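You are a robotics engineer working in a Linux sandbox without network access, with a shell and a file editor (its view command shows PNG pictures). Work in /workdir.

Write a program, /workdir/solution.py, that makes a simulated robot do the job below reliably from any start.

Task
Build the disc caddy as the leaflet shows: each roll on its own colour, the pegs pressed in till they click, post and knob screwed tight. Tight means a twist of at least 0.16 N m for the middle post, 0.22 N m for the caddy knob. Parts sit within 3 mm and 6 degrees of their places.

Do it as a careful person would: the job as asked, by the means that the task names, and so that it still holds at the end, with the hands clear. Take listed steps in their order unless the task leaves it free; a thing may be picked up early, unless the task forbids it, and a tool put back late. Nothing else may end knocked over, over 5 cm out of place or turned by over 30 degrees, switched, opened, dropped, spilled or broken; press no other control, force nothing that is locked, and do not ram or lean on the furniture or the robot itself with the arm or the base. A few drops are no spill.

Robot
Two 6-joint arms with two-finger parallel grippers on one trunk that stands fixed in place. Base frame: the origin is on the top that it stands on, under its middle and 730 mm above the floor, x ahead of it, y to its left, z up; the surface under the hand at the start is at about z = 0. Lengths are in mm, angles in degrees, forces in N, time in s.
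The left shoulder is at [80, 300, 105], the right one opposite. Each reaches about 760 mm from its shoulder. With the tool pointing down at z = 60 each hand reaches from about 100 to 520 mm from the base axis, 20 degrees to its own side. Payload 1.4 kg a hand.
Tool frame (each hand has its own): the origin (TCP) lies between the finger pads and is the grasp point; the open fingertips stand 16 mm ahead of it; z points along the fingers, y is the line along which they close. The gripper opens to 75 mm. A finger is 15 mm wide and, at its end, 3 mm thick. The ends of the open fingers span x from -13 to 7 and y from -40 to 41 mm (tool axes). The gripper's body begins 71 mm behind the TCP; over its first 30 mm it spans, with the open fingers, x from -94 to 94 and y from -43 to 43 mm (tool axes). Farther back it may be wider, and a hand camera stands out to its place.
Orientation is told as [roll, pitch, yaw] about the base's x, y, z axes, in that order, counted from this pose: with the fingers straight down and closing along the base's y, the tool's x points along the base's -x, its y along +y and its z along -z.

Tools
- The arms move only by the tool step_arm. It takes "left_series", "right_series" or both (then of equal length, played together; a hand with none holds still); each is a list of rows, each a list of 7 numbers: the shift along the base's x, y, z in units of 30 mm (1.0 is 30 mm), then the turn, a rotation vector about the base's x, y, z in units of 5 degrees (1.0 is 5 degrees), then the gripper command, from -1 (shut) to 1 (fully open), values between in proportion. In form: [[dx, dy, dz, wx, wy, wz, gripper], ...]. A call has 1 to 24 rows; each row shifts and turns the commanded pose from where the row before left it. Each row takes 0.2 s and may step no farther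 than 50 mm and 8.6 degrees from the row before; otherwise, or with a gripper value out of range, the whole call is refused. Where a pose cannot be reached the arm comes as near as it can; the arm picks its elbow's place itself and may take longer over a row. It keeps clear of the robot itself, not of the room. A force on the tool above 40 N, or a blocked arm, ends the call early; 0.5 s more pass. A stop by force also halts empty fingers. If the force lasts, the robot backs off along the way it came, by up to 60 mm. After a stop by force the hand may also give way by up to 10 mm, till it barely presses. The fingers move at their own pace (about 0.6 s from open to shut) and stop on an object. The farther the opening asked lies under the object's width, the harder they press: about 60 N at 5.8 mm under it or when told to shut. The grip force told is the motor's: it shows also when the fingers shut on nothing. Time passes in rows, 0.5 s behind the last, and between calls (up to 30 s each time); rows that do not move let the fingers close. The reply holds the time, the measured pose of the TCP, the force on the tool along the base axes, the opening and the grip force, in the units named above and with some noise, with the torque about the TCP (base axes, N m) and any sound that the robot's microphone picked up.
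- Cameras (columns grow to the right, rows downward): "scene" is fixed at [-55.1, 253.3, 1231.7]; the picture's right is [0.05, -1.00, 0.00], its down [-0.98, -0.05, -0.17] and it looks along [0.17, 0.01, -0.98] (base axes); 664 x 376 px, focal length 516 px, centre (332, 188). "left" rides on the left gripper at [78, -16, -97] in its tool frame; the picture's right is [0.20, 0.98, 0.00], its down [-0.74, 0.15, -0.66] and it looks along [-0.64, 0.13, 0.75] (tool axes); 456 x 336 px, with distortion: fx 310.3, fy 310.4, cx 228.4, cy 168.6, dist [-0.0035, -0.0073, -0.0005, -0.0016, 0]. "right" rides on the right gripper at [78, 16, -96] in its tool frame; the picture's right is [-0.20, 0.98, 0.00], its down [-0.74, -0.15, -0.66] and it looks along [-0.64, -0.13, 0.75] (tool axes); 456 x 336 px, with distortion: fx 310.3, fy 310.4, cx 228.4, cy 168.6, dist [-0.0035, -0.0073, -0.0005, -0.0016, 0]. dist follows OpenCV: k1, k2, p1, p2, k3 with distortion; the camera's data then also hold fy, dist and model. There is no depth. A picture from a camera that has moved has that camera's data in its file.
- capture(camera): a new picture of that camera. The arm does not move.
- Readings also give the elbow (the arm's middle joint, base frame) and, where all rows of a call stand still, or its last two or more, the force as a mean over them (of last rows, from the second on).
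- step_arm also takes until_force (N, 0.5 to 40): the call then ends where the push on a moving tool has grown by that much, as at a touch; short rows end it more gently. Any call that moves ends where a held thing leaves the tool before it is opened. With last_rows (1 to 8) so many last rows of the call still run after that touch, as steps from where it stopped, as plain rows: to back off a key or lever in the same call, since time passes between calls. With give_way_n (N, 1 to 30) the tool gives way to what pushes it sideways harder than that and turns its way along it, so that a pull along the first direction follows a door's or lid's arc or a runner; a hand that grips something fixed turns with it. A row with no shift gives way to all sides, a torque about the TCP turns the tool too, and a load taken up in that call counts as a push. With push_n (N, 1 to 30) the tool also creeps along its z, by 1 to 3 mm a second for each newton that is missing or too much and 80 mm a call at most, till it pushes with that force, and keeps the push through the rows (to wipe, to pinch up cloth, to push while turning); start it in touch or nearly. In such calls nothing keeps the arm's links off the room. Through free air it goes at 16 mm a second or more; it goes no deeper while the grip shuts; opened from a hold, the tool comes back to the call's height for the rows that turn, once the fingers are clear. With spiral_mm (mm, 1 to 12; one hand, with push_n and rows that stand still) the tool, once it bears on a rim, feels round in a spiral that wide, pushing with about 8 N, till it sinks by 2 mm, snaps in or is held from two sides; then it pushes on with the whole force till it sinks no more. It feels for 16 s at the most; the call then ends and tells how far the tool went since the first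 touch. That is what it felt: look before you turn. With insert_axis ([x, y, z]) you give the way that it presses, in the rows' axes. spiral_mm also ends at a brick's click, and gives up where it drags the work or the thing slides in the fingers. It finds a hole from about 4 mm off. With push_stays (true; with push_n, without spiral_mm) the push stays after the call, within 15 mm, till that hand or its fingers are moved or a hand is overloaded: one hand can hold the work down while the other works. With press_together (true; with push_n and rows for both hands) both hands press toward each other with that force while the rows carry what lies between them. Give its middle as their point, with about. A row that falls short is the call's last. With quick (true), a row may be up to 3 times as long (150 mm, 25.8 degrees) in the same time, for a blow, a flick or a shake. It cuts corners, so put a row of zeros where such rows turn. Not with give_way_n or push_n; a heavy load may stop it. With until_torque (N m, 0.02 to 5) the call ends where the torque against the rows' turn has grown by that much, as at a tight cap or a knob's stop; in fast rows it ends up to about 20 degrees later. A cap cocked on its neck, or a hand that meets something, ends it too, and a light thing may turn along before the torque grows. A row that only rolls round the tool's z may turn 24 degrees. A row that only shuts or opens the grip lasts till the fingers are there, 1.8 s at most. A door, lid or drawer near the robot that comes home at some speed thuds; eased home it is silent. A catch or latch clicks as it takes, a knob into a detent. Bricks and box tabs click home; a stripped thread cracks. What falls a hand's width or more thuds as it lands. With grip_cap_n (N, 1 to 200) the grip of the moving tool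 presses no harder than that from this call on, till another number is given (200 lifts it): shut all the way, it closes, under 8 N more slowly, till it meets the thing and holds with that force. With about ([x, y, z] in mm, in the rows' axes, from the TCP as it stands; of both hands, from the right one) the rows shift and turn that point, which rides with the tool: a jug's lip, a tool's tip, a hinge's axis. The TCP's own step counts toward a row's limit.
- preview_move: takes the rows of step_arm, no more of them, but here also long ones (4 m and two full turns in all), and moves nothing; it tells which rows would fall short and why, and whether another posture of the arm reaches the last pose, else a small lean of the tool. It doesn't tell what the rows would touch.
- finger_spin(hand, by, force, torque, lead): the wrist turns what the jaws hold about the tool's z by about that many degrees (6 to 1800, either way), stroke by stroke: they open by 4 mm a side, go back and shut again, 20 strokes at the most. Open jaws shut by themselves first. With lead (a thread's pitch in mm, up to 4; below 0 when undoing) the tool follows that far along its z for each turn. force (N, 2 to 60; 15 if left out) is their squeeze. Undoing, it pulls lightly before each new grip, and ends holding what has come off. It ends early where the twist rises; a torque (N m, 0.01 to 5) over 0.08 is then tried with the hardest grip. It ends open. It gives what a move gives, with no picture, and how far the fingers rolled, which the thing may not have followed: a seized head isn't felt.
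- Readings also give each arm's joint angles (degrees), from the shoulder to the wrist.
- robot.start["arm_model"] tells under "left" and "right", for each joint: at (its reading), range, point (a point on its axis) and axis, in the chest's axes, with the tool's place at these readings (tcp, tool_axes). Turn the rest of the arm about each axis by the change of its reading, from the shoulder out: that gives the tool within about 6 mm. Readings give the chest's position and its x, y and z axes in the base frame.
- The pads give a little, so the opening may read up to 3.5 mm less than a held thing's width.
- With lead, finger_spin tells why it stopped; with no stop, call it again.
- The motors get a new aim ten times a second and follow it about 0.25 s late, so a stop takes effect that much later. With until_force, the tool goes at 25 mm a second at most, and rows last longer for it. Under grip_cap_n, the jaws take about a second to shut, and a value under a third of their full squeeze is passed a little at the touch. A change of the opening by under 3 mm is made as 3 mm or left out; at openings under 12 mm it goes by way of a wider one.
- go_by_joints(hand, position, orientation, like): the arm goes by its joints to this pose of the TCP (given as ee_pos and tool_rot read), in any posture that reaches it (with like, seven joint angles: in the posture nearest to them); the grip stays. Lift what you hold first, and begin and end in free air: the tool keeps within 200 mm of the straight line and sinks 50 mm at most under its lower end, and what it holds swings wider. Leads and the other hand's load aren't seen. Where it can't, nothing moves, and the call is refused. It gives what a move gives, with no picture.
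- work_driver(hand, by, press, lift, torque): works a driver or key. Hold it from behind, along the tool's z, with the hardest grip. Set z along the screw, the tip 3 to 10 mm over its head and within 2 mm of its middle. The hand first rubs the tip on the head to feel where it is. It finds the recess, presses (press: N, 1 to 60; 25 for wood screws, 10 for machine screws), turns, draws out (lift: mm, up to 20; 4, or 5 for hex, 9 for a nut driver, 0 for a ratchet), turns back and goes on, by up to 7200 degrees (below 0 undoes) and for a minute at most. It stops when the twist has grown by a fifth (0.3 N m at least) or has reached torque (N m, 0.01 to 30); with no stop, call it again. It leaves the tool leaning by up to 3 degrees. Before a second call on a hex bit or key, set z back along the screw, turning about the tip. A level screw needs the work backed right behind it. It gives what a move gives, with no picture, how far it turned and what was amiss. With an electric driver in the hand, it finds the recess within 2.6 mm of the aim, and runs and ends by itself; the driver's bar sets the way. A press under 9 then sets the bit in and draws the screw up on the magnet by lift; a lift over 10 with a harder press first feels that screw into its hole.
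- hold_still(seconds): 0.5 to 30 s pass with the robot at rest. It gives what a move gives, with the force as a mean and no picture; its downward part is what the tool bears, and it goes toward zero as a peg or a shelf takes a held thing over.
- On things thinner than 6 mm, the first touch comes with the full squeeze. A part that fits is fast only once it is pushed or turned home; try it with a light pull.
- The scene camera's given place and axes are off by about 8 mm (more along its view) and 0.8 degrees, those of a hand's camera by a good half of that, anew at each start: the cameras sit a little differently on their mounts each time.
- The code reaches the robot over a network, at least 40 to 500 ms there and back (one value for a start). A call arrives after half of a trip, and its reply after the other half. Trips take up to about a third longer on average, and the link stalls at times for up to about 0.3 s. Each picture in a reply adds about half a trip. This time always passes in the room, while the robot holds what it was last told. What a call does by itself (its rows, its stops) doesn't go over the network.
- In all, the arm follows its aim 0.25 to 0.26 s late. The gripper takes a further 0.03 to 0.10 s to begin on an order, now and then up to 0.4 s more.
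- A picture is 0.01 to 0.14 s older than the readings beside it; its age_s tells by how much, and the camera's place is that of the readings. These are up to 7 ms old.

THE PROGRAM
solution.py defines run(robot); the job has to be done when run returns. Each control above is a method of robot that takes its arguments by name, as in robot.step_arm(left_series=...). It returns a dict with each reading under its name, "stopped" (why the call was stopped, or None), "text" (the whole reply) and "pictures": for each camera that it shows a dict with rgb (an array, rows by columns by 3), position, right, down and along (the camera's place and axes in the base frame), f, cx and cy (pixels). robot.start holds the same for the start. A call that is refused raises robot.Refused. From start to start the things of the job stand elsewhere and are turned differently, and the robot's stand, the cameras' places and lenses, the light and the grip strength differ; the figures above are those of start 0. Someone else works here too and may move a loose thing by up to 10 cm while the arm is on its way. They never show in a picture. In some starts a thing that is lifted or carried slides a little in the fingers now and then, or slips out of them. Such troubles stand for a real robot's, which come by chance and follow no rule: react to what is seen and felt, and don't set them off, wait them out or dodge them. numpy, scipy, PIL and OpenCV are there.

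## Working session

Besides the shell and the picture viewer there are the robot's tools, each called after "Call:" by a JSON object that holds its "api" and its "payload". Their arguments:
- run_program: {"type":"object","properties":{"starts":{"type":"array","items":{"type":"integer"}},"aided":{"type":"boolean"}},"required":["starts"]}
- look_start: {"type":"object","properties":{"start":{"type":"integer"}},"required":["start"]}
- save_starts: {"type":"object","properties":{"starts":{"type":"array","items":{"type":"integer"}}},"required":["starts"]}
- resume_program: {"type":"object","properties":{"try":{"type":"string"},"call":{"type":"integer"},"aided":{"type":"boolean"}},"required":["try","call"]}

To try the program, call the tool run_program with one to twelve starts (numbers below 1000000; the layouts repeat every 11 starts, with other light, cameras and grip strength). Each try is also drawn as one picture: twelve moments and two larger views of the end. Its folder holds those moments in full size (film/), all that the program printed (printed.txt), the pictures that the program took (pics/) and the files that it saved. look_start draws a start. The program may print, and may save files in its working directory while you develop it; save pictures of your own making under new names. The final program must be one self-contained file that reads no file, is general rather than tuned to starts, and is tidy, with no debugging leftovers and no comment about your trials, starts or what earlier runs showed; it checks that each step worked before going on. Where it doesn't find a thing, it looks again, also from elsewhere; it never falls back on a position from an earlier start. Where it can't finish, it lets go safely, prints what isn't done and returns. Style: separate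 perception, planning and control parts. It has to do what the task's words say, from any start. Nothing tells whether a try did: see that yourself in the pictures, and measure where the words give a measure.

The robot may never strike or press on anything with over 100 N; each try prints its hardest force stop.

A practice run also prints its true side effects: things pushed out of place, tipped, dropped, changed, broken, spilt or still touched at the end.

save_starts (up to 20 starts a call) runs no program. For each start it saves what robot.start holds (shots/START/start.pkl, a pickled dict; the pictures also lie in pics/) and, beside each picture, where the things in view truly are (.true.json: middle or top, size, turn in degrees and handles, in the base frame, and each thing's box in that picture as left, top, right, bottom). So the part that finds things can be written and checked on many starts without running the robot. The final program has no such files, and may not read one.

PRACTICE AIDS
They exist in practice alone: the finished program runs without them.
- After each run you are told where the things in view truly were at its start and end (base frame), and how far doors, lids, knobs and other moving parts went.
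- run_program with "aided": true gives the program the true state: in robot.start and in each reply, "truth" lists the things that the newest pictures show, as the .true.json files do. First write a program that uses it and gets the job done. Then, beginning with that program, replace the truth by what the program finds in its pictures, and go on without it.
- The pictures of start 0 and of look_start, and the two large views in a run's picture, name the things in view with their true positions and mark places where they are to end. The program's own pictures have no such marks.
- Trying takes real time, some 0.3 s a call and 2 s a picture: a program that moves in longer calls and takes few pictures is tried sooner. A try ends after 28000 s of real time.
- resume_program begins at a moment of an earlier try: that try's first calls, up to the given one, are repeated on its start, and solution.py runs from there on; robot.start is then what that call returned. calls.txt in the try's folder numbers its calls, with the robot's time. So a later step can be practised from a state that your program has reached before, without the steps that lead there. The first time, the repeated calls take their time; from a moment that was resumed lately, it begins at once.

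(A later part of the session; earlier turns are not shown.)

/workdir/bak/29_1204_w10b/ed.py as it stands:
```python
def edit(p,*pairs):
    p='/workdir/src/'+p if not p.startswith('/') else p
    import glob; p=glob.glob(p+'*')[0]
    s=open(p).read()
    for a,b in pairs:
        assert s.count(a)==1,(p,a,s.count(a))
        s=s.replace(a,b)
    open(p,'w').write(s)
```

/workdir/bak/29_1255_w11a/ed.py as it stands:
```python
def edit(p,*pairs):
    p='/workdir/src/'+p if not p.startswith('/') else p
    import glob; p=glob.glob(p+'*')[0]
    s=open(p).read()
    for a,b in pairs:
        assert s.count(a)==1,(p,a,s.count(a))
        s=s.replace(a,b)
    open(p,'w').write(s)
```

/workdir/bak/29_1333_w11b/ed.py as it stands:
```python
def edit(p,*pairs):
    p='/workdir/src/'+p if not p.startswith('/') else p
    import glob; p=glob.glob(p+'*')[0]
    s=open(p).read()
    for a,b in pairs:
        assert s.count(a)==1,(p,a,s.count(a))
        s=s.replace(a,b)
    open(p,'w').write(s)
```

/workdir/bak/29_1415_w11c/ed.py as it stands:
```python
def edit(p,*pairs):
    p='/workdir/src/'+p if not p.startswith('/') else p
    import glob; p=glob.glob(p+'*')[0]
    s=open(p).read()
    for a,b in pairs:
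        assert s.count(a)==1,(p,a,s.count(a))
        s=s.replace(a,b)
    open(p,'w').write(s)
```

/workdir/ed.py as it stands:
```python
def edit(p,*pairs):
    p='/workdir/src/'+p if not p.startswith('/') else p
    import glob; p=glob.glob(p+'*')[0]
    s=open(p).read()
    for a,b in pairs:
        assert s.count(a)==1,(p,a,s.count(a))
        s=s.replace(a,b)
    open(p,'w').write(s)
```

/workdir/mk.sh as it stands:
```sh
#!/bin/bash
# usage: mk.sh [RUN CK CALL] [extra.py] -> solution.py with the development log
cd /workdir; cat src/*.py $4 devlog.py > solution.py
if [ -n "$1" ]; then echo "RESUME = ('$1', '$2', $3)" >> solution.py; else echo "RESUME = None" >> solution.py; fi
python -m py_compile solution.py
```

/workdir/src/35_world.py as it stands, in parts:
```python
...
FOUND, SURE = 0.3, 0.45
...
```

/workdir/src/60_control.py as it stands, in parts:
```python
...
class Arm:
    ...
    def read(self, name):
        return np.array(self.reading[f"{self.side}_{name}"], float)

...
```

```bash
cd /workdir && for s in 85 86; do echo "-- $s"; grep -B3 -A12 -m1 '] fallen' runs/059_start$s/notes.txt | grep -v "settle\|preview" | cut -c1-170; done; grep -B5 -A3 twists runs/059_start88/notes.txt | grep -v settle | head -12 | cut -c1-200
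```

```text
-- 85
[723 p118 t923] CHECKPOINT 17 call 723
[723 p118 t923] ===== collar
[745 p128 t953] search collar [(390.0, -78.0, 0.0, 0.37), (442.0, -468.0, 0.0, 0.14)]
[745 p128 t953] fallen 0.34 [391.55 -78.2    0.  ] [0. 0. 1.] []
[745 p128 t953] fallen 0.2 [280.29 161.9  152.6 ] [-0.99 -0.13  0.  ] []
[745 p128 t953] fallen 0.2 [314.27 152.23 130.6 ] [-0.87  0.5   0.  ] []
[745 p128 t953] fallen 0.19 [385.87 -68.13  12.6 ] [-0.71 -0.71  0.  ] []
[745 p128 t953] fallen 0.18 [273.89 153.12 152.6 ] [-0.38  0.92  0.  ] [(0.49, 36)]
[745 p128 t953] fallen 0.18 [300.68 162.67 130.6 ] [ 0.5  -0.87  0.  ] []
[745 p128 t953] fallen 0.17 [ 261.02 -259.75   12.6 ] [0.26 0.97 0.  ] []
[745 p128 t953] fallen 0.17 [379.65 -66.61  12.6 ] [-0.13 -0.99  0.  ] []
[745 p128 t953] fallen 0.16 [370.87 -69.86  12.6 ] [ 0.92 -0.38  0.  ] []
[745 p128 t953] fallen 0.16 [250.77 161.2  130.6 ] [1. 0. 0.] []
[745 p128 t953] search collar [(390.0, -78.0, 0.0, 0.37), (442.0, -468.0, 0.0, 0.14)]
[745 p128 t953] grip collar 20 29
[748 p129 t966] locate collar [-3.06  3.9  -0.06] 0.95 39 0.55
-- 86
[798 p136 t1232] CHECKPOINT 17 call 798
[798 p136 t1232] ===== collar
[821 p146 t1277] search collar [(380.0, -165.0, 0.0, 0.31), (242.0, -482.0, 0.0, 0.08)]
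[821 p146 t1277] fallen 0.24 [ 378.95 -166.4     0.  ] [0. 0. 1.] []
[821 p146 t1277] fallen 0.19 [260.72  41.98 152.6 ] [-0.87  0.5   0.  ] []
[821 p146 t1277] fallen 0.18 [254.99  46.02 152.6 ] [-0.38  0.92  0.  ] []
[821 p146 t1277] fallen 0.17 [270.84  39.05 152.6 ] [-0.99 -0.13  0.  ] []
[821 p146 t1277] fallen 0.16 [ 368.12 -366.85   12.6 ] [0.26 0.97 0.  ] []
[821 p146 t1277] fallen 0.16 [247.13  58.72 152.6 ] [ 0.5  -0.87  0.  ] []
[821 p146 t1277] fallen 0.16 [251.17  40.39 152.6 ] [ 0.92 -0.38  0.  ] []
[821 p146 t1277] fallen 0.16 [261.32  22.5  130.6 ] [0.79 0.61 0.  ] []
[821 p146 t1277] fallen 0.15 [275.62  48.42 152.6 ] [-0.71 -0.71  0.  ] []
[821 p146 t1277] fallen 0.14 [257.07  35.2  152.6 ] [1. 0. 0.] []
[821 p146 t1277] search collar [(380.0, -165.0, 0.0, 0.31), (242.0, -482.0, 0.0, 0.08)]
[821 p146 t1277] grip collar 28 24
[824 p147 t1289] locate collar [ 1.   -2.19  0.19] 0.85 35 0.54
[135 p27 t324] stroke 6 False True -50 [ 0.01 -0.01 -0.27] [-0.8  0.   0.4] 27.3
[138 p28 t328] base [ 0.02 -0.09 -0.57  0.62  0.69 -0.09] 0.84 576
[138 p28 t328] seated post [ 0.16 -0.23 -0.06 -0.06 -0.1   0.  ] 0.92 212
[143 p28 t337] twists [0.28 0.33 0.76]
[143 p28 t337] stroke 7 True False -372 [ 0.17 -0.14  0.76] [-0.2 -3.3 -0.4] 26.9
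[144 p28 t338] CHECKPOINT 1 call 144
[144 p28 t338] grip blue roll 8 42
--
[991 p144 t1625] stroke 17 False True -27 [ 0.05  0.16 -0.14] [ 0.1 -0.7  1.1] 34.7
[994 p145 t1628] base [ 0.41 -0.43  0.65  0.68  0.11 -0.13] 0.77 669
[994 p145 t1628] seated knob [-0.   -0.09 -0.01 -0.67  0.29 -0.  ] 0.96 109
[1000 p145 t1641] twists [0.32 0.33 0.41 0.43]
```

```bash
cd /workdir && python - <<'P'
import glob,re
L=[]
for f in sorted(glob.glob('runs/0[45]*_start*/notes.txt')):
    for k,l in enumerate(x for x in open(f) if 'twists' in x):
        v=[float(x) for x in re.findall(r'-?[\d.]+',l.split('twists')[1])]
        L.append((max(v),f[5:16],v))
L.sort(); print(len(L)); 
for x in L[:8]+L[-10:]: print(x)
P
grep -l crack runs/*/notes.txt | head; grep -h "thud\|leant" runs/059*/notes.txt | cut -c1-220
```

```text
140
(0.37, '044_start39', [0.22, 0.27, 0.37])
(0.37, '045_start59', [0.22, 0.3, 0.34, 0.37])
(0.37, '046_start69', [0.34, 0.35, 0.33, 0.37])
(0.37, '048_start83', [0.23, 0.3, 0.34, 0.37])
(0.37, '054_start3/', [0.21, 0.29, 0.37])
(0.38, '042_start31', [0.29, 0.34, 0.38])
(0.38, '042_start34', [0.21, 0.28, 0.38])
(0.38, '044_start37', [0.3, 0.31, 0.38])
(0.54, '044_start38', [0.24, 0.32, 0.39, 0.54])
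(0.55, '042_start32', [0.31, 0.3, 0.55])
(0.55, '044_start42', [0.24, 0.31, 0.42, 0.55])
(0.56, '048_start80', [0.19, 0.27, 0.36, 0.41, 0.56])
(0.59, '045_start55', [0.19, 0.32, 0.59])
(0.6, '045_start54', [0.28, 0.28, 0.6])
(0.6, '046_start65', [0.23, 0.33, 0.6])
(0.66, '042_start33', [0.29, 0.31, 0.66])
(0.67, '048_start76', [0.22, 0.32, 0.67])
(0.76, '059_start88', [0.28, 0.33, 0.76])
[416 p63 t658]   ! step_arm ['heard: thud', 'stopped in row 6 (left hand): the held thing left the tool; the commanded pose is now the measured one']
```

```bash
cd /workdir && python - <<'P'
import glob,re,numpy as np
for f in sorted(glob.glob('runs/0[45]*_start*/notes.txt')):
    txt=open(f).read()
    if 'calibrated' not in txt.split('=====')[0]: continue
    for m in re.finditer(r'\] search (.*?) (\[.*\])',txt.split('=====')[0]):
        v=eval(m[2])
        if v[0][-1]<0.31:
            later=re.findall(r'\] search '+m[1]+r' (\[.*\])',txt.split('=====',1)[1])
            print(f[5:16],m[1],v,[eval(x)[0] for x in later])
P
grep -c "" /dev/null; grep -l "calibrated right" runs/04[4-8]*/notes.txt runs/059*/notes.txt | tr '\n' ' '
```

```text
042_start30 collar [(388.0, -75.0, 0.3), (312.0, -212.0, 0.16)] []
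042_start32 collar [(348.0, -2.0, 0.19), (425.0, -40.0, 0.13)] []
045_start52 collar [(390.0, -75.0, 0.24), (335.0, -210.0, 0.16)] [(390.0, -75.0, 0.23), (385.0, -75.0, 0.52)]
046_start65 collar [(348.0, 0.0, 0.3), (450.0, -30.0, 0.18)] [(350.0, -5.0, 0.59)]
059_start85 collar [(385.0, -75.0, 0.0, 0.28), (325.0, -212.0, 0.0, 0.15)] [(390.0, -78.0, 0.0, 0.37), (390.0, -78.0, 0.0, 0.37)]
059_start86 collar [(378.0, -170.0, 0.0, 0.28), (385.0, -330.0, 0.0, 0.21)] [(380.0, -165.0, 0.0, 0.31), (380.0, -165.0, 0.0, 0.31)]
0
runs/044_start42/notes.txt runs/045_start52/notes.txt runs/045_start53/notes.txt runs/046_start64/notes.txt runs/048_start75/notes.txt runs/048_start84/notes.txt runs/059_start86/notes.txt 
```

```bash
cd /workdir && python - <<'P'
from ed import edit
edit('35',('FOUND, SURE = 0.3, 0.45\n','GLIMPSED, FOUND, SURE = 0.18, 0.3, 0.45\n'),
('def search(self, views, part, least=FOUND, spots=None):','def search(self, views, part, least, spots=None):'),
('''        """Search a survey for all that has not been found yet."""
        for part in self.parts:
            if part.pose is None and part.hole is None:
                self.search(views, part)
''','''        """Search a survey for all that has not been found yet. A glimpse will do, as a closer look follows."""
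        for part in self.parts:
            if part.pose is None and part.hole is None:
                self.search(views, part, GLIMPSED)
'''))
edit('70',('np.arange(first - 5, max(last, first - 75), -5)','np.arange(first - 3, max(last, first - 75), -2.5)'))
P
./mk.sh
```

```text
(no output)
```

Call:
{"api": "run_program", "payload": {"starts": [95,96,97,98,99,100,101,102,103,104,105,106]}}

```text
start 95: the program ran to its end; ended at 1432 s after 924 calls; force stops 0; side effects: none; picture: runs/060_start95/film.png
truly, at the start (base frame, mm): caddy base middle [281.0, 265.0, 18.0], turned -92.0 degrees; disc roll middle [305.0, 21.0, 24.0], turned 81.0 degrees; disc roll middle [94.0, 136.0, 24.0], turned 126.0 degrees; disc roll middle [303.0, 98.0, 24.0], turned 82.0 degrees; disc roll middle [195.0, -8.0, 24.0], turned 98.0 degrees; disc roll middle [392.0, 84.0, 24.0], turned 108.0 degrees; caddy lid middle [406.0, 522.0, 13.0], turned 89.0 degrees; brass collar middle [399.0, 4.0, 8.0], turned 110.0 degrees; guide peg middle [208.0, 626.0, 48.0], turned 69.0 degrees; guide peg middle [194.0, 589.0, 48.0], turned 69.0 degrees; guide peg middle [180.0, 552.0, 48.0], turned 69.0 degrees; guide peg middle [165.0, 514.0, 48.0], turned 69.0 degrees; guide peg middle [151.0, 477.0, 48.0], turned 69.0 degrees; guide peg middle [253.0, 609.0, 48.0], turned 69.0 degrees; guide peg middle [239.0, 572.0, 48.0], turned 69.0 degrees; guide peg middle [224.0, 534.0, 48.0], turned 69.0 degrees
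truly, at the end (base frame, mm): caddy base middle [281.0, 265.0, 18.0], turned -92.0 degrees; disc roll middle [223.0, 267.0, 46.0], turned -1.0 degrees; disc roll middle [261.0, 212.0, 46.0], turned 167.0 degrees; disc roll middle [327.0, 229.0, 46.0], turned 122.0 degrees; disc roll middle [328.0, 297.0, 46.0], turned 165.0 degrees; disc roll middle [265.0, 320.0, 46.0], turned -162.0 degrees; caddy lid middle [280.0, 265.0, 127.0], turned 46.0 degrees; brass collar middle [280.0, 265.0, 148.0], turned 146.0 degrees; guide peg middle [365.0, 293.0, 64.0], turned 80.0 degrees; guide peg middle [333.0, 194.0, 64.0], turned 5.0 degrees; guide peg middle [229.0, 194.0, 64.0], turned -27.0 degrees; guide peg middle [197.0, 293.0, 64.0], turned 34.0 degrees; guide peg middle [281.0, 354.0, 64.0], turned 12.0 degrees; guide peg middle [363.0, 232.0, 64.0], turned 55.0 degrees; guide peg middle [274.0, 177.0, 64.0], turned -22.0 degrees; guide peg middle [195.0, 244.0, 64.0], turned -48.0 degrees
The caddy is built.

start 96: the program ran to its end; ended at 422 s after 225 calls; force stops 0; side effects: none; picture: runs/060_start96/film.png
truly, at the start (base frame, mm): caddy base middle [283.0, 153.0, 18.0], turned -83.0 degrees; disc roll middle [295.0, -97.0, 24.0], turned 89.0 degrees; disc roll middle [106.0, 83.0, 24.0], turned 96.0 degrees; disc roll middle [264.0, -15.0, 24.0], turned 115.0 degrees; disc roll middle [159.0, -103.0, 24.0], turned 69.0 degrees; disc roll middle [368.0, -12.0, 24.0], turned 88.0 degrees; caddy lid middle [419.0, 441.0, 13.0], turned 86.0 degrees; brass collar middle [385.0, -79.0, 8.0], turned 109.0 degrees; guide peg middle [146.0, 507.0, 48.0], turned 112.0 degrees; guide peg middle [161.0, 470.0, 48.0], turned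 112.0 degrees; guide peg middle [176.0, 433.0, 48.0], turned 112.0 degrees; guide peg middle [192.0, 396.0, 48.0], turned 112.0 degrees; guide peg middle [190.0, 525.0, 48.0], turned 112.0 degrees; guide peg middle [205.0, 488.0, 48.0], turned 112.0 degrees; guide peg middle [221.0, 451.0, 48.0], turned 112.0 degrees; guide peg middle [236.0, 414.0, 48.0], turned 112.0 degrees
truly, at the end (base frame, mm): caddy base middle [283.0, 153.0, 18.0], turned -83.0 degrees; disc roll middle [295.0, -97.0, 24.0], turned 89.0 degrees; disc roll middle [106.0, 83.0, 24.0], turned 96.0 degrees; disc roll middle [264.0, -15.0, 24.0], turned 115.0 degrees; disc roll middle [159.0, -103.0, 24.0], turned 69.0 degrees; disc roll middle [368.0, -12.0, 24.0], turned 88.0 degrees; caddy lid middle [419.0, 441.0, 13.0], turned 86.0 degrees; brass collar middle [385.0, -79.0, 8.0], turned 109.0 degrees; guide peg middle [146.0, 507.0, 48.0], turned 112.0 degrees; guide peg middle [161.0, 470.0, 48.0], turned 112.0 degrees; guide peg middle [176.0, 433.0, 48.0], turned 112.0 degrees; guide peg middle [190.0, 525.0, 48.0], turned 112.0 degrees; guide peg middle [205.0, 488.0, 48.0], turned 112.0 degrees; guide peg middle [221.0, 451.0, 48.0], turned 112.0 degrees; middle post middle [140.0, -22.0, 72.0], turned 70.0 degrees; caddy knob middle [261.0, -208.0, 19.0], turned 105.0 degrees
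Trouble: the base is not where it was
Trouble: the base is not where it was
Trouble: the base is not where it was
Trouble: the base is not where it was
Trouble: the base is not where it was
Trouble: the base is not where it was
Trouble: the base is not where it was
Trouble: the base is not where it was
Trouble: giving up after too many attempts at one step
Not done: post, green roll, blue roll, pink roll, white roll, yellow roll, peg, peg, peg, peg, peg, peg, peg, peg, peg, peg, lid, collar, knob

start 97: the program ran to its end; ended at 1603 s after 1039 calls; force stops 0; side effects: none; picture: runs/060_start97/film.png
truly, at the start (base frame, mm): caddy base middle [260.0, 47.0, 18.0], turned -88.0 degrees; disc roll middle [154.0, -114.0, 24.0], turned 102.0 degrees; disc roll middle [291.0, -107.0, 24.0], turned 88.0 degrees; disc roll middle [168.0, -195.0, 24.0], turned 83.0 degrees; disc roll middle [396.0, -104.0, 24.0], turned 94.0 degrees; caddy lid middle [482.0, 301.0, 13.0], turned 99.0 degrees; brass collar middle [375.0, -166.0, 8.0], turned 85.0 degrees; guide peg middle [200.0, 376.0, 48.0], turned 74.0 degrees; guide peg middle [189.0, 338.0, 48.0], turned 74.0 degrees; guide peg middle [177.0, 299.0, 48.0], turned 74.0 degrees; guide peg middle [166.0, 261.0, 48.0], turned 74.0 degrees; guide peg middle [155.0, 222.0, 48.0], turned 74.0 degrees; guide peg middle [246.0, 362.0, 48.0], turned 74.0 degrees; guide peg middle [235.0, 324.0, 48.0], turned 74.0 degrees; guide peg middle [223.0, 286.0, 48.0], turned 74.0 degrees; guide peg middle [212.0, 247.0, 48.0], turned 74.0 degrees
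truly, at the end (base frame, mm): caddy base middle [260.0, 47.0, 18.0], turned -88.0 degrees; disc roll middle [202.0, 45.0, 46.0], turned 133.0 degrees; disc roll middle [244.0, -8.0, 46.0], turned 47.0 degrees; disc roll middle [308.0, 15.0, 46.0], turned 74.0 degrees; disc roll middle [306.0, 82.0, 46.0], turned 85.0 degrees; disc roll middle [242.0, 102.0, 46.0], turned 111.0 degrees; caddy lid middle [261.0, 47.0, 127.0], turned 51.0 degrees; brass collar middle [261.0, 47.0, 148.0], turned 132.0 degrees; guide peg middle [342.0, 80.0, 64.0], turned -49.0 degrees; guide peg middle [317.0, -21.0, 64.0], turned 14.0 degrees; guide peg middle [213.0, -27.0, 64.0], turned -38.0 degrees; guide peg middle [175.0, 69.0, 64.0], turned -33.0 degrees; guide peg middle [255.0, 135.0, 64.0], turned 117.0 degrees; guide peg middle [344.0, 19.0, 64.0], turned -101.0 degrees; guide peg middle [260.0, -41.0, 64.0], turned -15.0 degrees; guide peg middle [176.0, 21.0, 64.0], turned -21.0 degrees
The caddy is built.

start 98: the program ran to its end; ended at 1579 s after 887 calls; force stops 0; side effects: none; picture: runs/060_start98/film.png
truly, at the start (base frame, mm): caddy base middle [297.0, 262.0, 18.0], turned -93.0 degrees; disc roll middle [290.0, 10.0, 24.0], turned 77.0 degrees; disc roll middle [125.0, 133.0, 24.0], turned 101.0 degrees; disc roll middle [273.0, 84.0, 24.0], turned 86.0 degrees; disc roll middle [187.0, 2.0, 24.0], turned 50.0 degrees; disc roll middle [384.0, 95.0, 24.0], turned 72.0 degrees; caddy lid middle [433.0, 531.0, 13.0], turned 90.0 degrees; brass collar middle [352.0, -2.0, 8.0], turned 79.0 degrees; guide peg middle [121.0, 588.0, 48.0], turned 108.0 degrees; guide peg middle [133.0, 550.0, 48.0], turned 108.0 degrees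; guide peg middle [146.0, 512.0, 48.0], turned 108.0 degrees; guide peg middle [158.0, 474.0, 48.0], turned 108.0 degrees; guide peg middle [167.0, 603.0, 48.0], turned 108.0 degrees; guide peg middle [179.0, 565.0, 48.0], turned 108.0 degrees; guide peg middle [191.0, 527.0, 48.0], turned 108.0 degrees; middle post middle [436.0, -24.0, 72.0], turned 111.0 degrees
truly, at the end (base frame, mm): caddy base middle [297.0, 262.0, 18.0], turned -93.0 degrees; disc roll middle [239.0, 264.0, 46.0], turned 0.0 degrees; disc roll middle [275.0, 208.0, 46.0], turned 129.0 degrees; disc roll middle [341.0, 225.0, 46.0], turned 138.0 degrees; disc roll middle [345.0, 294.0, 46.0], turned 167.0 degrees; disc roll middle [281.0, 318.0, 46.0], turned 169.0 degrees; caddy lid middle [296.0, 262.0, 127.0], turned 49.0 degrees; brass collar middle [296.0, 262.0, 148.0], turned 116.0 degrees; guide peg middle [347.0, 190.0, 64.0], turned 33.0 degrees; guide peg middle [243.0, 192.0, 64.0], turned 41.0 degrees; guide peg middle [213.0, 291.0, 64.0], turned -26.0 degrees; guide peg middle [298.0, 350.0, 64.0], turned 52.0 degrees; guide peg middle [355.0, 329.0, 64.0], turned 61.0 degrees; guide peg middle [381.0, 288.0, 64.0], turned 79.0 degrees; guide peg middle [378.0, 227.0, 64.0], turned 44.0 degrees; guide peg middle [289.0, 174.0, 64.0], turned 17.0 degrees
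Trouble: the green roll is not where it was
The caddy is built.

start 99: the program ran to its end; ended at 1302 s after 1042 calls; force stops 0; side effects: none; picture: runs/060_start99/film.png
truly, at the start (base frame, mm): caddy base middle [283.0, 427.0, 18.0], turned -92.0 degrees; disc roll middle [227.0, 147.0, 24.0], turned 96.0 degrees; disc roll middle [172.0, 244.0, 24.0], turned 96.0 degrees; disc roll middle [243.0, 248.0, 24.0], turned 85.0 degrees; disc roll middle [114.0, 126.0, 24.0], turned 86.0 degrees; disc roll middle [351.0, 251.0, 24.0], turned 100.0 degrees; caddy lid middle [321.0, 715.0, 13.0], turned 97.0 degrees; brass collar middle [365.0, 179.0, 8.0], turned 81.0 degrees; guide peg middle [72.0, 595.0, 48.0], turned 90.0 degrees; guide peg middle [72.0, 555.0, 48.0], turned 90.0 degrees; guide peg middle [120.0, 635.0, 48.0], turned 90.0 degrees; guide peg middle [120.0, 595.0, 48.0], turned 90.0 degrees; guide peg middle [120.0, 555.0, 48.0], turned 90.0 degrees; middle post middle [349.0, 88.0, 72.0], turned 99.0 degrees; caddy knob middle [221.0, 71.0, 19.0], turned 71.0 degrees; leaflet middle [524.0, -267.0, 133.0], turned -90.0 degrees
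truly, at the end (base frame, mm): caddy base middle [283.0, 427.0, 18.0], turned -92.0 degrees; disc roll middle [226.0, 429.0, 46.0], turned 126.0 degrees; disc roll middle [263.0, 372.0, 46.0], turned 102.0 degrees; disc roll middle [328.0, 390.0, 46.0], turned 105.0 degrees; disc roll middle [332.0, 458.0, 46.0], turned 159.0 degrees; disc roll middle [268.0, 482.0, 46.0], turned 176.0 degrees; caddy lid middle [283.0, 427.0, 127.0], turned 68.0 degrees; brass collar middle [283.0, 427.0, 148.0], turned 142.0 degrees; guide peg middle [335.0, 355.0, 64.0], turned -72.0 degrees; guide peg middle [231.0, 356.0, 64.0], turned 11.0 degrees; guide peg middle [199.0, 455.0, 64.0], turned 48.0 degrees; guide peg middle [197.0, 406.0, 64.0], turned 71.0 degrees; guide peg middle [340.0, 494.0, 64.0], turned 23.0 degrees; guide peg middle [367.0, 454.0, 64.0], turned -60.0 degrees; guide peg middle [365.0, 393.0, 64.0], turned 41.0 degrees; guide peg middle [276.0, 339.0, 64.0], turned 20.0 degrees
The caddy is built.

start 100: the program ran to its end; ended at 1480 s after 914 calls; force stops 0; side effects: none; picture: runs/060_start100/film.png
truly, at the start (base frame, mm): caddy base middle [271.0, 271.0, 18.0], turned -95.0 degrees; disc roll middle [274.0, -3.0, 24.0], turned 86.0 degrees; disc roll middle [100.0, 146.0, 24.0], turned 88.0 degrees; disc roll middle [259.0, 116.0, 24.0], turned 91.0 degrees; disc roll middle [122.0, 42.0, 24.0], turned 100.0 degrees; disc roll middle [364.0, 59.0, 24.0], turned 64.0 degrees; caddy lid middle [434.0, 539.0, 13.0], turned 82.0 degrees; brass collar middle [376.0, -11.0, 8.0], turned 64.0 degrees; guide peg middle [171.0, 600.0, 48.0], turned 96.0 degrees; guide peg middle [175.0, 561.0, 48.0], turned 96.0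 degrees; guide peg middle [179.0, 521.0, 48.0], turned 96.0 degrees; guide peg middle [183.0, 481.0, 48.0], turned 96.0 degrees; guide peg middle [187.0, 441.0, 48.0], turned 96.0 degrees; guide peg middle [219.0, 605.0, 48.0], turned 96.0 degrees; guide peg middle [223.0, 565.0, 48.0], turned 96.0 degrees; guide peg middle [227.0, 526.0, 48.0], turned 96.0 degrees
truly, at the end (base frame, mm): caddy base middle [270.0, 271.0, 18.0], turned -95.0 degrees; disc roll middle [212.0, 275.0, 46.0], turned 7.0 degrees; disc roll middle [248.0, 218.0, 46.0], turned 128.0 degrees; disc roll middle [313.0, 233.0, 46.0], turned 135.0 degrees; disc roll middle [319.0, 301.0, 46.0], turned 171.0 degrees; disc roll middle [256.0, 327.0, 46.0], turned 165.0 degrees; caddy lid middle [270.0, 272.0, 127.0], turned 43.0 degrees; brass collar middle [271.0, 272.0, 148.0], turned 102.0 degrees; guide peg middle [319.0, 197.0, 64.0], turned 64.0 degrees; guide peg middle [215.0, 203.0, 64.0], turned 37.0 degrees; guide peg middle [188.0, 303.0, 64.0], turned -30.0 degrees; guide peg middle [275.0, 359.0, 64.0], turned 50.0 degrees; guide peg middle [331.0, 336.0, 64.0], turned 56.0 degrees; guide peg middle [356.0, 294.0, 65.0], turned 76.0 degrees; guide peg middle [350.0, 234.0, 64.0], turned 38.0 degrees; guide peg middle [259.0, 184.0, 64.0], turned 13.0 degrees
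The caddy is built.

start 101: the program ran to its end; ended at 1347 s after 931 calls; force stops 0; side effects: none; picture: runs/060_start101/film.png
truly, at the start (base frame, mm): caddy base middle [322.0, 357.0, 18.0], turned -95.0 degrees; disc roll middle [296.0, 115.0, 24.0], turned 97.0 degrees; disc roll middle [134.0, 224.0, 24.0], turned 99.0 degrees; disc roll middle [214.0, 187.0, 24.0], turned 93.0 degrees; disc roll middle [107.0, 121.0, 24.0], turned 54.0 degrees; disc roll middle [320.0, 184.0, 24.0], turned 91.0 degrees; caddy lid middle [427.0, 602.0, 13.0], turned 86.0 degrees; brass collar middle [354.0, 70.0, 8.0], turned 82.0 degrees; guide peg middle [164.0, 708.0, 48.0], turned 75.0 degrees; guide peg middle [154.0, 670.0, 48.0], turned 75.0 degrees; guide peg middle [144.0, 631.0, 48.0], turned 75.0 degrees; guide peg middle [133.0, 593.0, 48.0], turned 75.0 degrees; guide peg middle [123.0, 554.0, 48.0], turned 75.0 degrees; guide peg middle [211.0, 696.0, 48.0], turned 75.0 degrees; guide peg middle [200.0, 657.0, 48.0], turned 75.0 degrees; guide peg middle [190.0, 619.0, 48.0], turned 75.0 degrees
truly, at the end (base frame, mm): caddy base middle [322.0, 357.0, 18.0], turned -95.0 degrees; disc roll middle [264.0, 362.0, 46.0], turned -92.0 degrees; disc roll middle [367.0, 319.0, 46.0], turned 162.0 degrees; disc roll middle [372.0, 386.0, 46.0], turned 56.0 degrees; disc roll middle [310.0, 413.0, 46.0], turned 173.0 degrees; caddy lid middle [322.0, 357.0, 127.0], turned 59.0 degrees; brass collar middle [322.0, 357.0, 148.0], turned 132.0 degrees; guide peg middle [407.0, 380.0, 64.0], turned 46.0 degrees; guide peg middle [370.0, 283.0, 64.0], turned -9.0 degrees; guide peg middle [240.0, 389.0, 64.0], turned 23.0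 degrees; guide peg middle [327.0, 445.0, 64.0], turned 56.0 degrees; guide peg middle [402.0, 320.0, 64.0], turned -56.0 degrees; guide peg middle [235.0, 340.0, 64.0], turned 59.0 degrees; guide peg middle [280.0, 434.0, 64.0], turned 39.0 degrees; guide peg middle [383.0, 421.0, 64.0], turned 23.0 degrees; middle post middle [322.0, 357.0, 94.0], turned -155.0 degrees
Trouble: the white roll is not where it was
The caddy is built.

start 102: the program ran to its end; ended at 1291 s after 952 calls; force stops 0; side effects: none; picture: runs/060_start102/film.png
truly, at the start (base frame, mm): caddy base middle [297.0, 276.0, 18.0], turned -91.0 degrees; disc roll middle [321.0, 17.0, 24.0], turned 86.0 degrees; disc roll middle [115.0, 109.0, 24.0], turned 126.0 degrees; disc roll middle [290.0, 112.0, 24.0], turned 83.0 degrees; disc roll middle [209.0, 62.0, 24.0], turned 102.0 degrees; disc roll middle [372.0, 121.0, 24.0], turned 73.0 degrees; caddy lid middle [401.0, 532.0, 13.0], turned 95.0 degrees; brass collar middle [393.0, 35.0, 8.0], turned 101.0 degrees; guide peg middle [146.0, 588.0, 48.0], turned 95.0 degrees; guide peg middle [149.0, 548.0, 48.0], turned 95.0 degrees; guide peg middle [153.0, 508.0, 48.0], turned 95.0 degrees; guide peg middle [156.0, 468.0, 48.0], turned 95.0 degrees; guide peg middle [194.0, 592.0, 48.0], turned 95.0 degrees; guide peg middle [197.0, 552.0, 48.0], turned 95.0 degrees; guide peg middle [201.0, 512.0, 48.0], turned 95.0 degrees; guide peg middle [204.0, 472.0, 48.0], turned 95.0 degrees
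truly, at the end (base frame, mm): caddy base middle [296.0, 276.0, 18.0], turned -91.0 degrees; disc roll middle [239.0, 278.0, 46.0], turned 7.0 degrees; disc roll middle [278.0, 221.0, 46.0], turned 112.0 degrees; disc roll middle [342.0, 240.0, 46.0], turned 127.0 degrees; disc roll middle [345.0, 308.0, 46.0], turned 164.0 degrees; disc roll middle [279.0, 331.0, 46.0], turned 167.0 degrees; caddy lid middle [297.0, 276.0, 127.0], turned 53.0 degrees; brass collar middle [296.0, 277.0, 148.0], turned 141.0 degrees; guide peg middle [353.0, 344.0, 64.0], turned 58.0 degrees; guide peg middle [249.0, 351.0, 64.0], turned 37.0 degrees; guide peg middle [211.0, 254.0, 64.0], turned -24.0 degrees; guide peg middle [291.0, 188.0, 64.0], turned 2.0 degrees; guide peg middle [378.0, 244.0, 65.0], turned 12.0 degrees; guide peg middle [380.0, 304.0, 64.0], turned 48.0 degrees; guide peg middle [296.0, 365.0, 65.0], turned 41.0 degrees; guide peg middle [212.0, 303.0, 65.0], turned -25.0 degrees
Trouble: stopped on the way: stopped in row 5 (left hand): the held thing left the tool; the commanded pose is now the measured one
Trouble: the knob is not where it was
The caddy is built.

start 103: the program ran to its end; ended at 1471 s after 961 calls; force stops 0; side effects: none; picture: runs/060_start103/film.png
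truly, at the start (base frame, mm): caddy base middle [318.0, 265.0, 18.0], turned -88.0 degrees; disc roll middle [307.0, -5.0, 24.0], turned 89.0 degrees; disc roll middle [124.0, 135.0, 24.0], turned 84.0 degrees; disc roll middle [205.0, 107.0, 24.0], turned 104.0 degrees; disc roll middle [221.0, -4.0, 24.0], turned 100.0 degrees; disc roll middle [295.0, 74.0, 24.0], turned 96.0 degrees; caddy lid middle [432.0, 516.0, 13.0], turned 93.0 degrees; brass collar middle [397.0, 6.0, 8.0], turned 122.0 degrees; guide peg middle [171.0, 592.0, 48.0], turned 66.0 degrees; guide peg middle [155.0, 556.0, 48.0], turned 66.0 degrees; guide peg middle [138.0, 519.0, 48.0], turned 66.0 degrees; guide peg middle [122.0, 483.0, 48.0], turned 66.0 degrees; guide peg middle [105.0, 447.0, 48.0], turned 66.0 degrees; guide peg middle [215.0, 573.0, 48.0], turned 66.0 degrees; guide peg middle [199.0, 536.0, 48.0], turned 66.0 degrees; guide peg middle [182.0, 500.0, 48.0], turned 66.0 degrees
truly, at the end (base frame, mm): caddy base middle [318.0, 265.0, 18.0], turned -88.0 degrees; disc roll middle [259.0, 263.0, 46.0], turned 16.0 degrees; disc roll middle [301.0, 209.0, 46.0], turned 122.0 degrees; disc roll middle [365.0, 233.0, 46.0], turned 84.0 degrees; disc roll middle [364.0, 300.0, 46.0], turned 161.0 degrees; disc roll middle [298.0, 319.0, 46.0], turned -148.0 degrees; caddy lid middle [318.0, 264.0, 127.0], turned 54.0 degrees; brass collar middle [317.0, 265.0, 148.0], turned 152.0 degrees; guide peg middle [399.0, 298.0, 64.0], turned 27.0 degrees; guide peg middle [374.0, 197.0, 64.0], turned -27.0 degrees; guide peg middle [271.0, 190.0, 64.0], turned -39.0 degrees; guide peg middle [232.0, 286.0, 64.0], turned 14.0 degrees; guide peg middle [311.0, 353.0,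 64.0], turned -36.0 degrees; guide peg middle [402.0, 237.0, 65.0], turned 7.0 degrees; guide peg middle [318.0, 177.0, 65.0], turned -25.0 degrees; guide peg middle [234.0, 238.0, 64.0], turned -23.0 degrees
The caddy is built.

start 104: the program ran to its end; ended at 1604 s after 961 calls; force stops 0; side effects: none; picture: runs/060_start104/film.png
truly, at the start (base frame, mm): caddy base middle [298.0, 257.0, 18.0], turned -81.0 degrees; disc roll middle [337.0, -38.0, 24.0], turned 119.0 degrees; disc roll middle [122.0, 160.0, 24.0], turned 117.0 degrees; disc roll middle [252.0, 74.0, 24.0], turned 88.0 degrees; disc roll middle [156.0, 62.0, 24.0], turned 56.0 degrees; disc roll middle [370.0, 69.0, 24.0], turned 111.0 degrees; caddy lid middle [414.0, 531.0, 13.0], turned 82.0 degrees; brass collar middle [436.0, 86.0, 8.0], turned 100.0 degrees; guide peg middle [184.0, 581.0, 48.0], turned 58.0 degrees; guide peg middle [163.0, 548.0, 48.0], turned 58.0 degrees; guide peg middle [141.0, 514.0, 48.0], turned 58.0 degrees; guide peg middle [120.0, 480.0, 48.0], turned 58.0 degrees; guide peg middle [98.0, 447.0, 48.0], turned 58.0 degrees; guide peg middle [225.0, 556.0, 48.0], turned 58.0 degrees; guide peg middle [203.0, 522.0, 48.0], turned 58.0 degrees; middle post middle [437.0, -74.0, 72.0], turned 79.0 degrees
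truly, at the end (base frame, mm): caddy base middle [298.0, 257.0, 18.0], turned -81.0 degrees; disc roll middle [240.0, 247.0, 46.0], turned 40.0 degrees; disc roll middle [289.0, 200.0, 46.0], turned 153.0 degrees; disc roll middle [349.0, 231.0, 46.0], turned 68.0 degrees; disc roll middle [340.0, 298.0, 46.0], turned 127.0 degrees; disc roll middle [272.0, 308.0, 46.0], turned -136.0 degrees; caddy lid middle [298.0, 257.0, 127.0], turned 40.0 degrees; brass collar middle [298.0, 257.0, 148.0], turned 100.0 degrees; guide peg middle [375.0, 300.0, 64.0], turned 12.0 degrees; guide peg middle [362.0, 197.0, 65.0], turned -27.0 degrees; guide peg middle [260.0, 177.0, 64.0], turned -42.0 degrees; guide peg middle [210.0, 268.0, 64.0], turned -69.0 degrees; guide peg middle [281.0, 343.0, 64.0], turned -38.0 degrees; guide peg middle [384.0, 240.0, 64.0], turned 14.0 degrees; guide peg middle [308.0, 169.0, 64.0], turned -20.0 degrees; guide peg middle [218.0, 220.0, 64.0], turned -26.0 degrees
The caddy is built.

start 105: the program ran to its end; ended at 1498 s after 1044 calls; force stops 0; side effects: none; picture: runs/060_start105/film.png
truly, at the start (base frame, mm): caddy base middle [248.0, 312.0, 18.0], turned -97.0 degrees; disc roll middle [270.0, 44.0, 24.0], turned 84.0 degrees; disc roll middle [156.0, 136.0, 24.0], turned 78.0 degrees; disc roll middle [254.0, 148.0, 24.0], turned 94.0 degrees; disc roll middle [190.0, 52.0, 24.0], turned 84.0 degrees; disc roll middle [374.0, 140.0, 24.0], turned 101.0 degrees; caddy lid middle [385.0, 576.0, 13.0], turned 86.0 degrees; brass collar middle [352.0, 52.0, 8.0], turned 107.0 degrees; guide peg middle [95.0, 658.0, 48.0], turned 104.0 degrees; guide peg middle [105.0, 619.0, 48.0], turned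 104.0 degrees; guide peg middle [114.0, 581.0, 48.0], turned 104.0 degrees; guide peg middle [124.0, 542.0, 48.0], turned 104.0 degrees; guide peg middle [134.0, 503.0, 48.0], turned 104.0 degrees; guide peg middle [141.0, 670.0, 48.0], turned 104.0 degrees; guide peg middle [151.0, 631.0, 48.0], turned 104.0 degrees; guide peg middle [161.0, 592.0, 48.0], turned 104.0 degrees
truly, at the end (base frame, mm): caddy base middle [248.0, 312.0, 18.0], turned -97.0 degrees; disc roll middle [191.0, 319.0, 46.0], turned -104.0 degrees; disc roll middle [223.0, 260.0, 46.0], turned 63.0 degrees; disc roll middle [291.0, 271.0, 46.0], turned 130.0 degrees; disc roll middle [298.0, 340.0, 46.0], turned 141.0 degrees; disc roll middle [237.0, 369.0, 46.0], turned -171.0 degrees; caddy lid middle [248.0, 312.0, 127.0], turned 49.0 degrees; brass collar middle [248.0, 312.0, 148.0], turned 151.0 degrees; guide peg middle [293.0, 236.0, 64.0], turned 71.0 degrees; guide peg middle [190.0, 245.0, 64.0], turned 28.0 degrees; guide peg middle [167.0, 347.0, 64.0], turned 86.0 degrees; guide peg middle [256.0, 400.0, 64.0], turned 31.0 degrees; guide peg middle [311.0, 374.0, 64.0], turned 42.0 degrees; guide peg middle [334.0, 332.0, 64.0], turned -68.0 degrees; guide peg middle [327.0, 272.0, 64.0], turned 49.0 degrees; guide peg middle [234.0, 225.0, 64.0], turned 6.0 degrees
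The caddy is built.

start 106: the program ran to its end; ended at 1627 s after 909 calls; force stops 0; side effects: none; picture: runs/060_start106/film.png
truly, at the start (base frame, mm): caddy base middle [281.0, 265.0, 18.0], turned -92.0 degrees; disc roll middle [305.0, 21.0, 24.0], turned 81.0 degrees; disc roll middle [94.0, 136.0, 24.0], turned 126.0 degrees; disc roll middle [303.0, 98.0, 24.0], turned 82.0 degrees; disc roll middle [195.0, -8.0, 24.0], turned 98.0 degrees; disc roll middle [392.0, 84.0, 24.0], turned 108.0 degrees; caddy lid middle [406.0, 522.0, 13.0], turned 89.0 degrees; brass collar middle [399.0, 4.0, 8.0], turned 110.0 degrees; guide peg middle [194.0, 589.0, 48.0], turned 69.0 degrees; guide peg middle [180.0, 552.0, 48.0], turned 69.0 degrees; guide peg middle [165.0, 514.0, 48.0], turned 69.0 degrees; guide peg middle [151.0, 477.0, 48.0], turned 69.0 degrees; guide peg middle [253.0, 609.0, 48.0], turned 69.0 degrees; guide peg middle [239.0, 572.0, 48.0], turned 69.0 degrees; guide peg middle [224.0, 534.0, 48.0], turned 69.0 degrees; guide peg middle [210.0, 497.0, 48.0], turned 69.0 degrees
truly, at the end (base frame, mm): caddy base middle [281.0, 265.0, 18.0], turned -92.0 degrees; disc roll middle [223.0, 267.0, 46.0], turned -1.0 degrees; disc roll middle [260.0, 212.0, 46.0], turned 173.0 degrees; disc roll middle [326.0, 229.0, 46.0], turned 127.0 degrees; disc roll middle [328.0, 299.0, 46.0], turned 166.0 degrees; disc roll middle [264.0, 321.0, 46.0], turned -152.0 degrees; caddy lid middle [282.0, 265.0, 127.0], turned 47.0 degrees; brass collar middle [281.0, 265.0, 148.0], turned 120.0 degrees; guide peg middle [365.0, 293.0, 64.0], turned 80.0 degrees; guide peg middle [333.0, 194.0, 64.0], turned -6.0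 degrees; guide peg middle [229.0, 194.0, 64.0], turned -27.0 degrees; guide peg middle [197.0, 293.0, 64.0], turned 37.0 degrees; guide peg middle [281.0, 354.0, 64.0], turned 14.0 degrees; guide peg middle [363.0, 232.0, 64.0], turned 52.0 degrees; guide peg middle [274.0, 177.0, 64.0], turned -20.0 degrees; guide peg middle [195.0, 244.0, 64.0], turned 68.0 degrees
Trouble: the collar is not where it was
The caddy is built.
```

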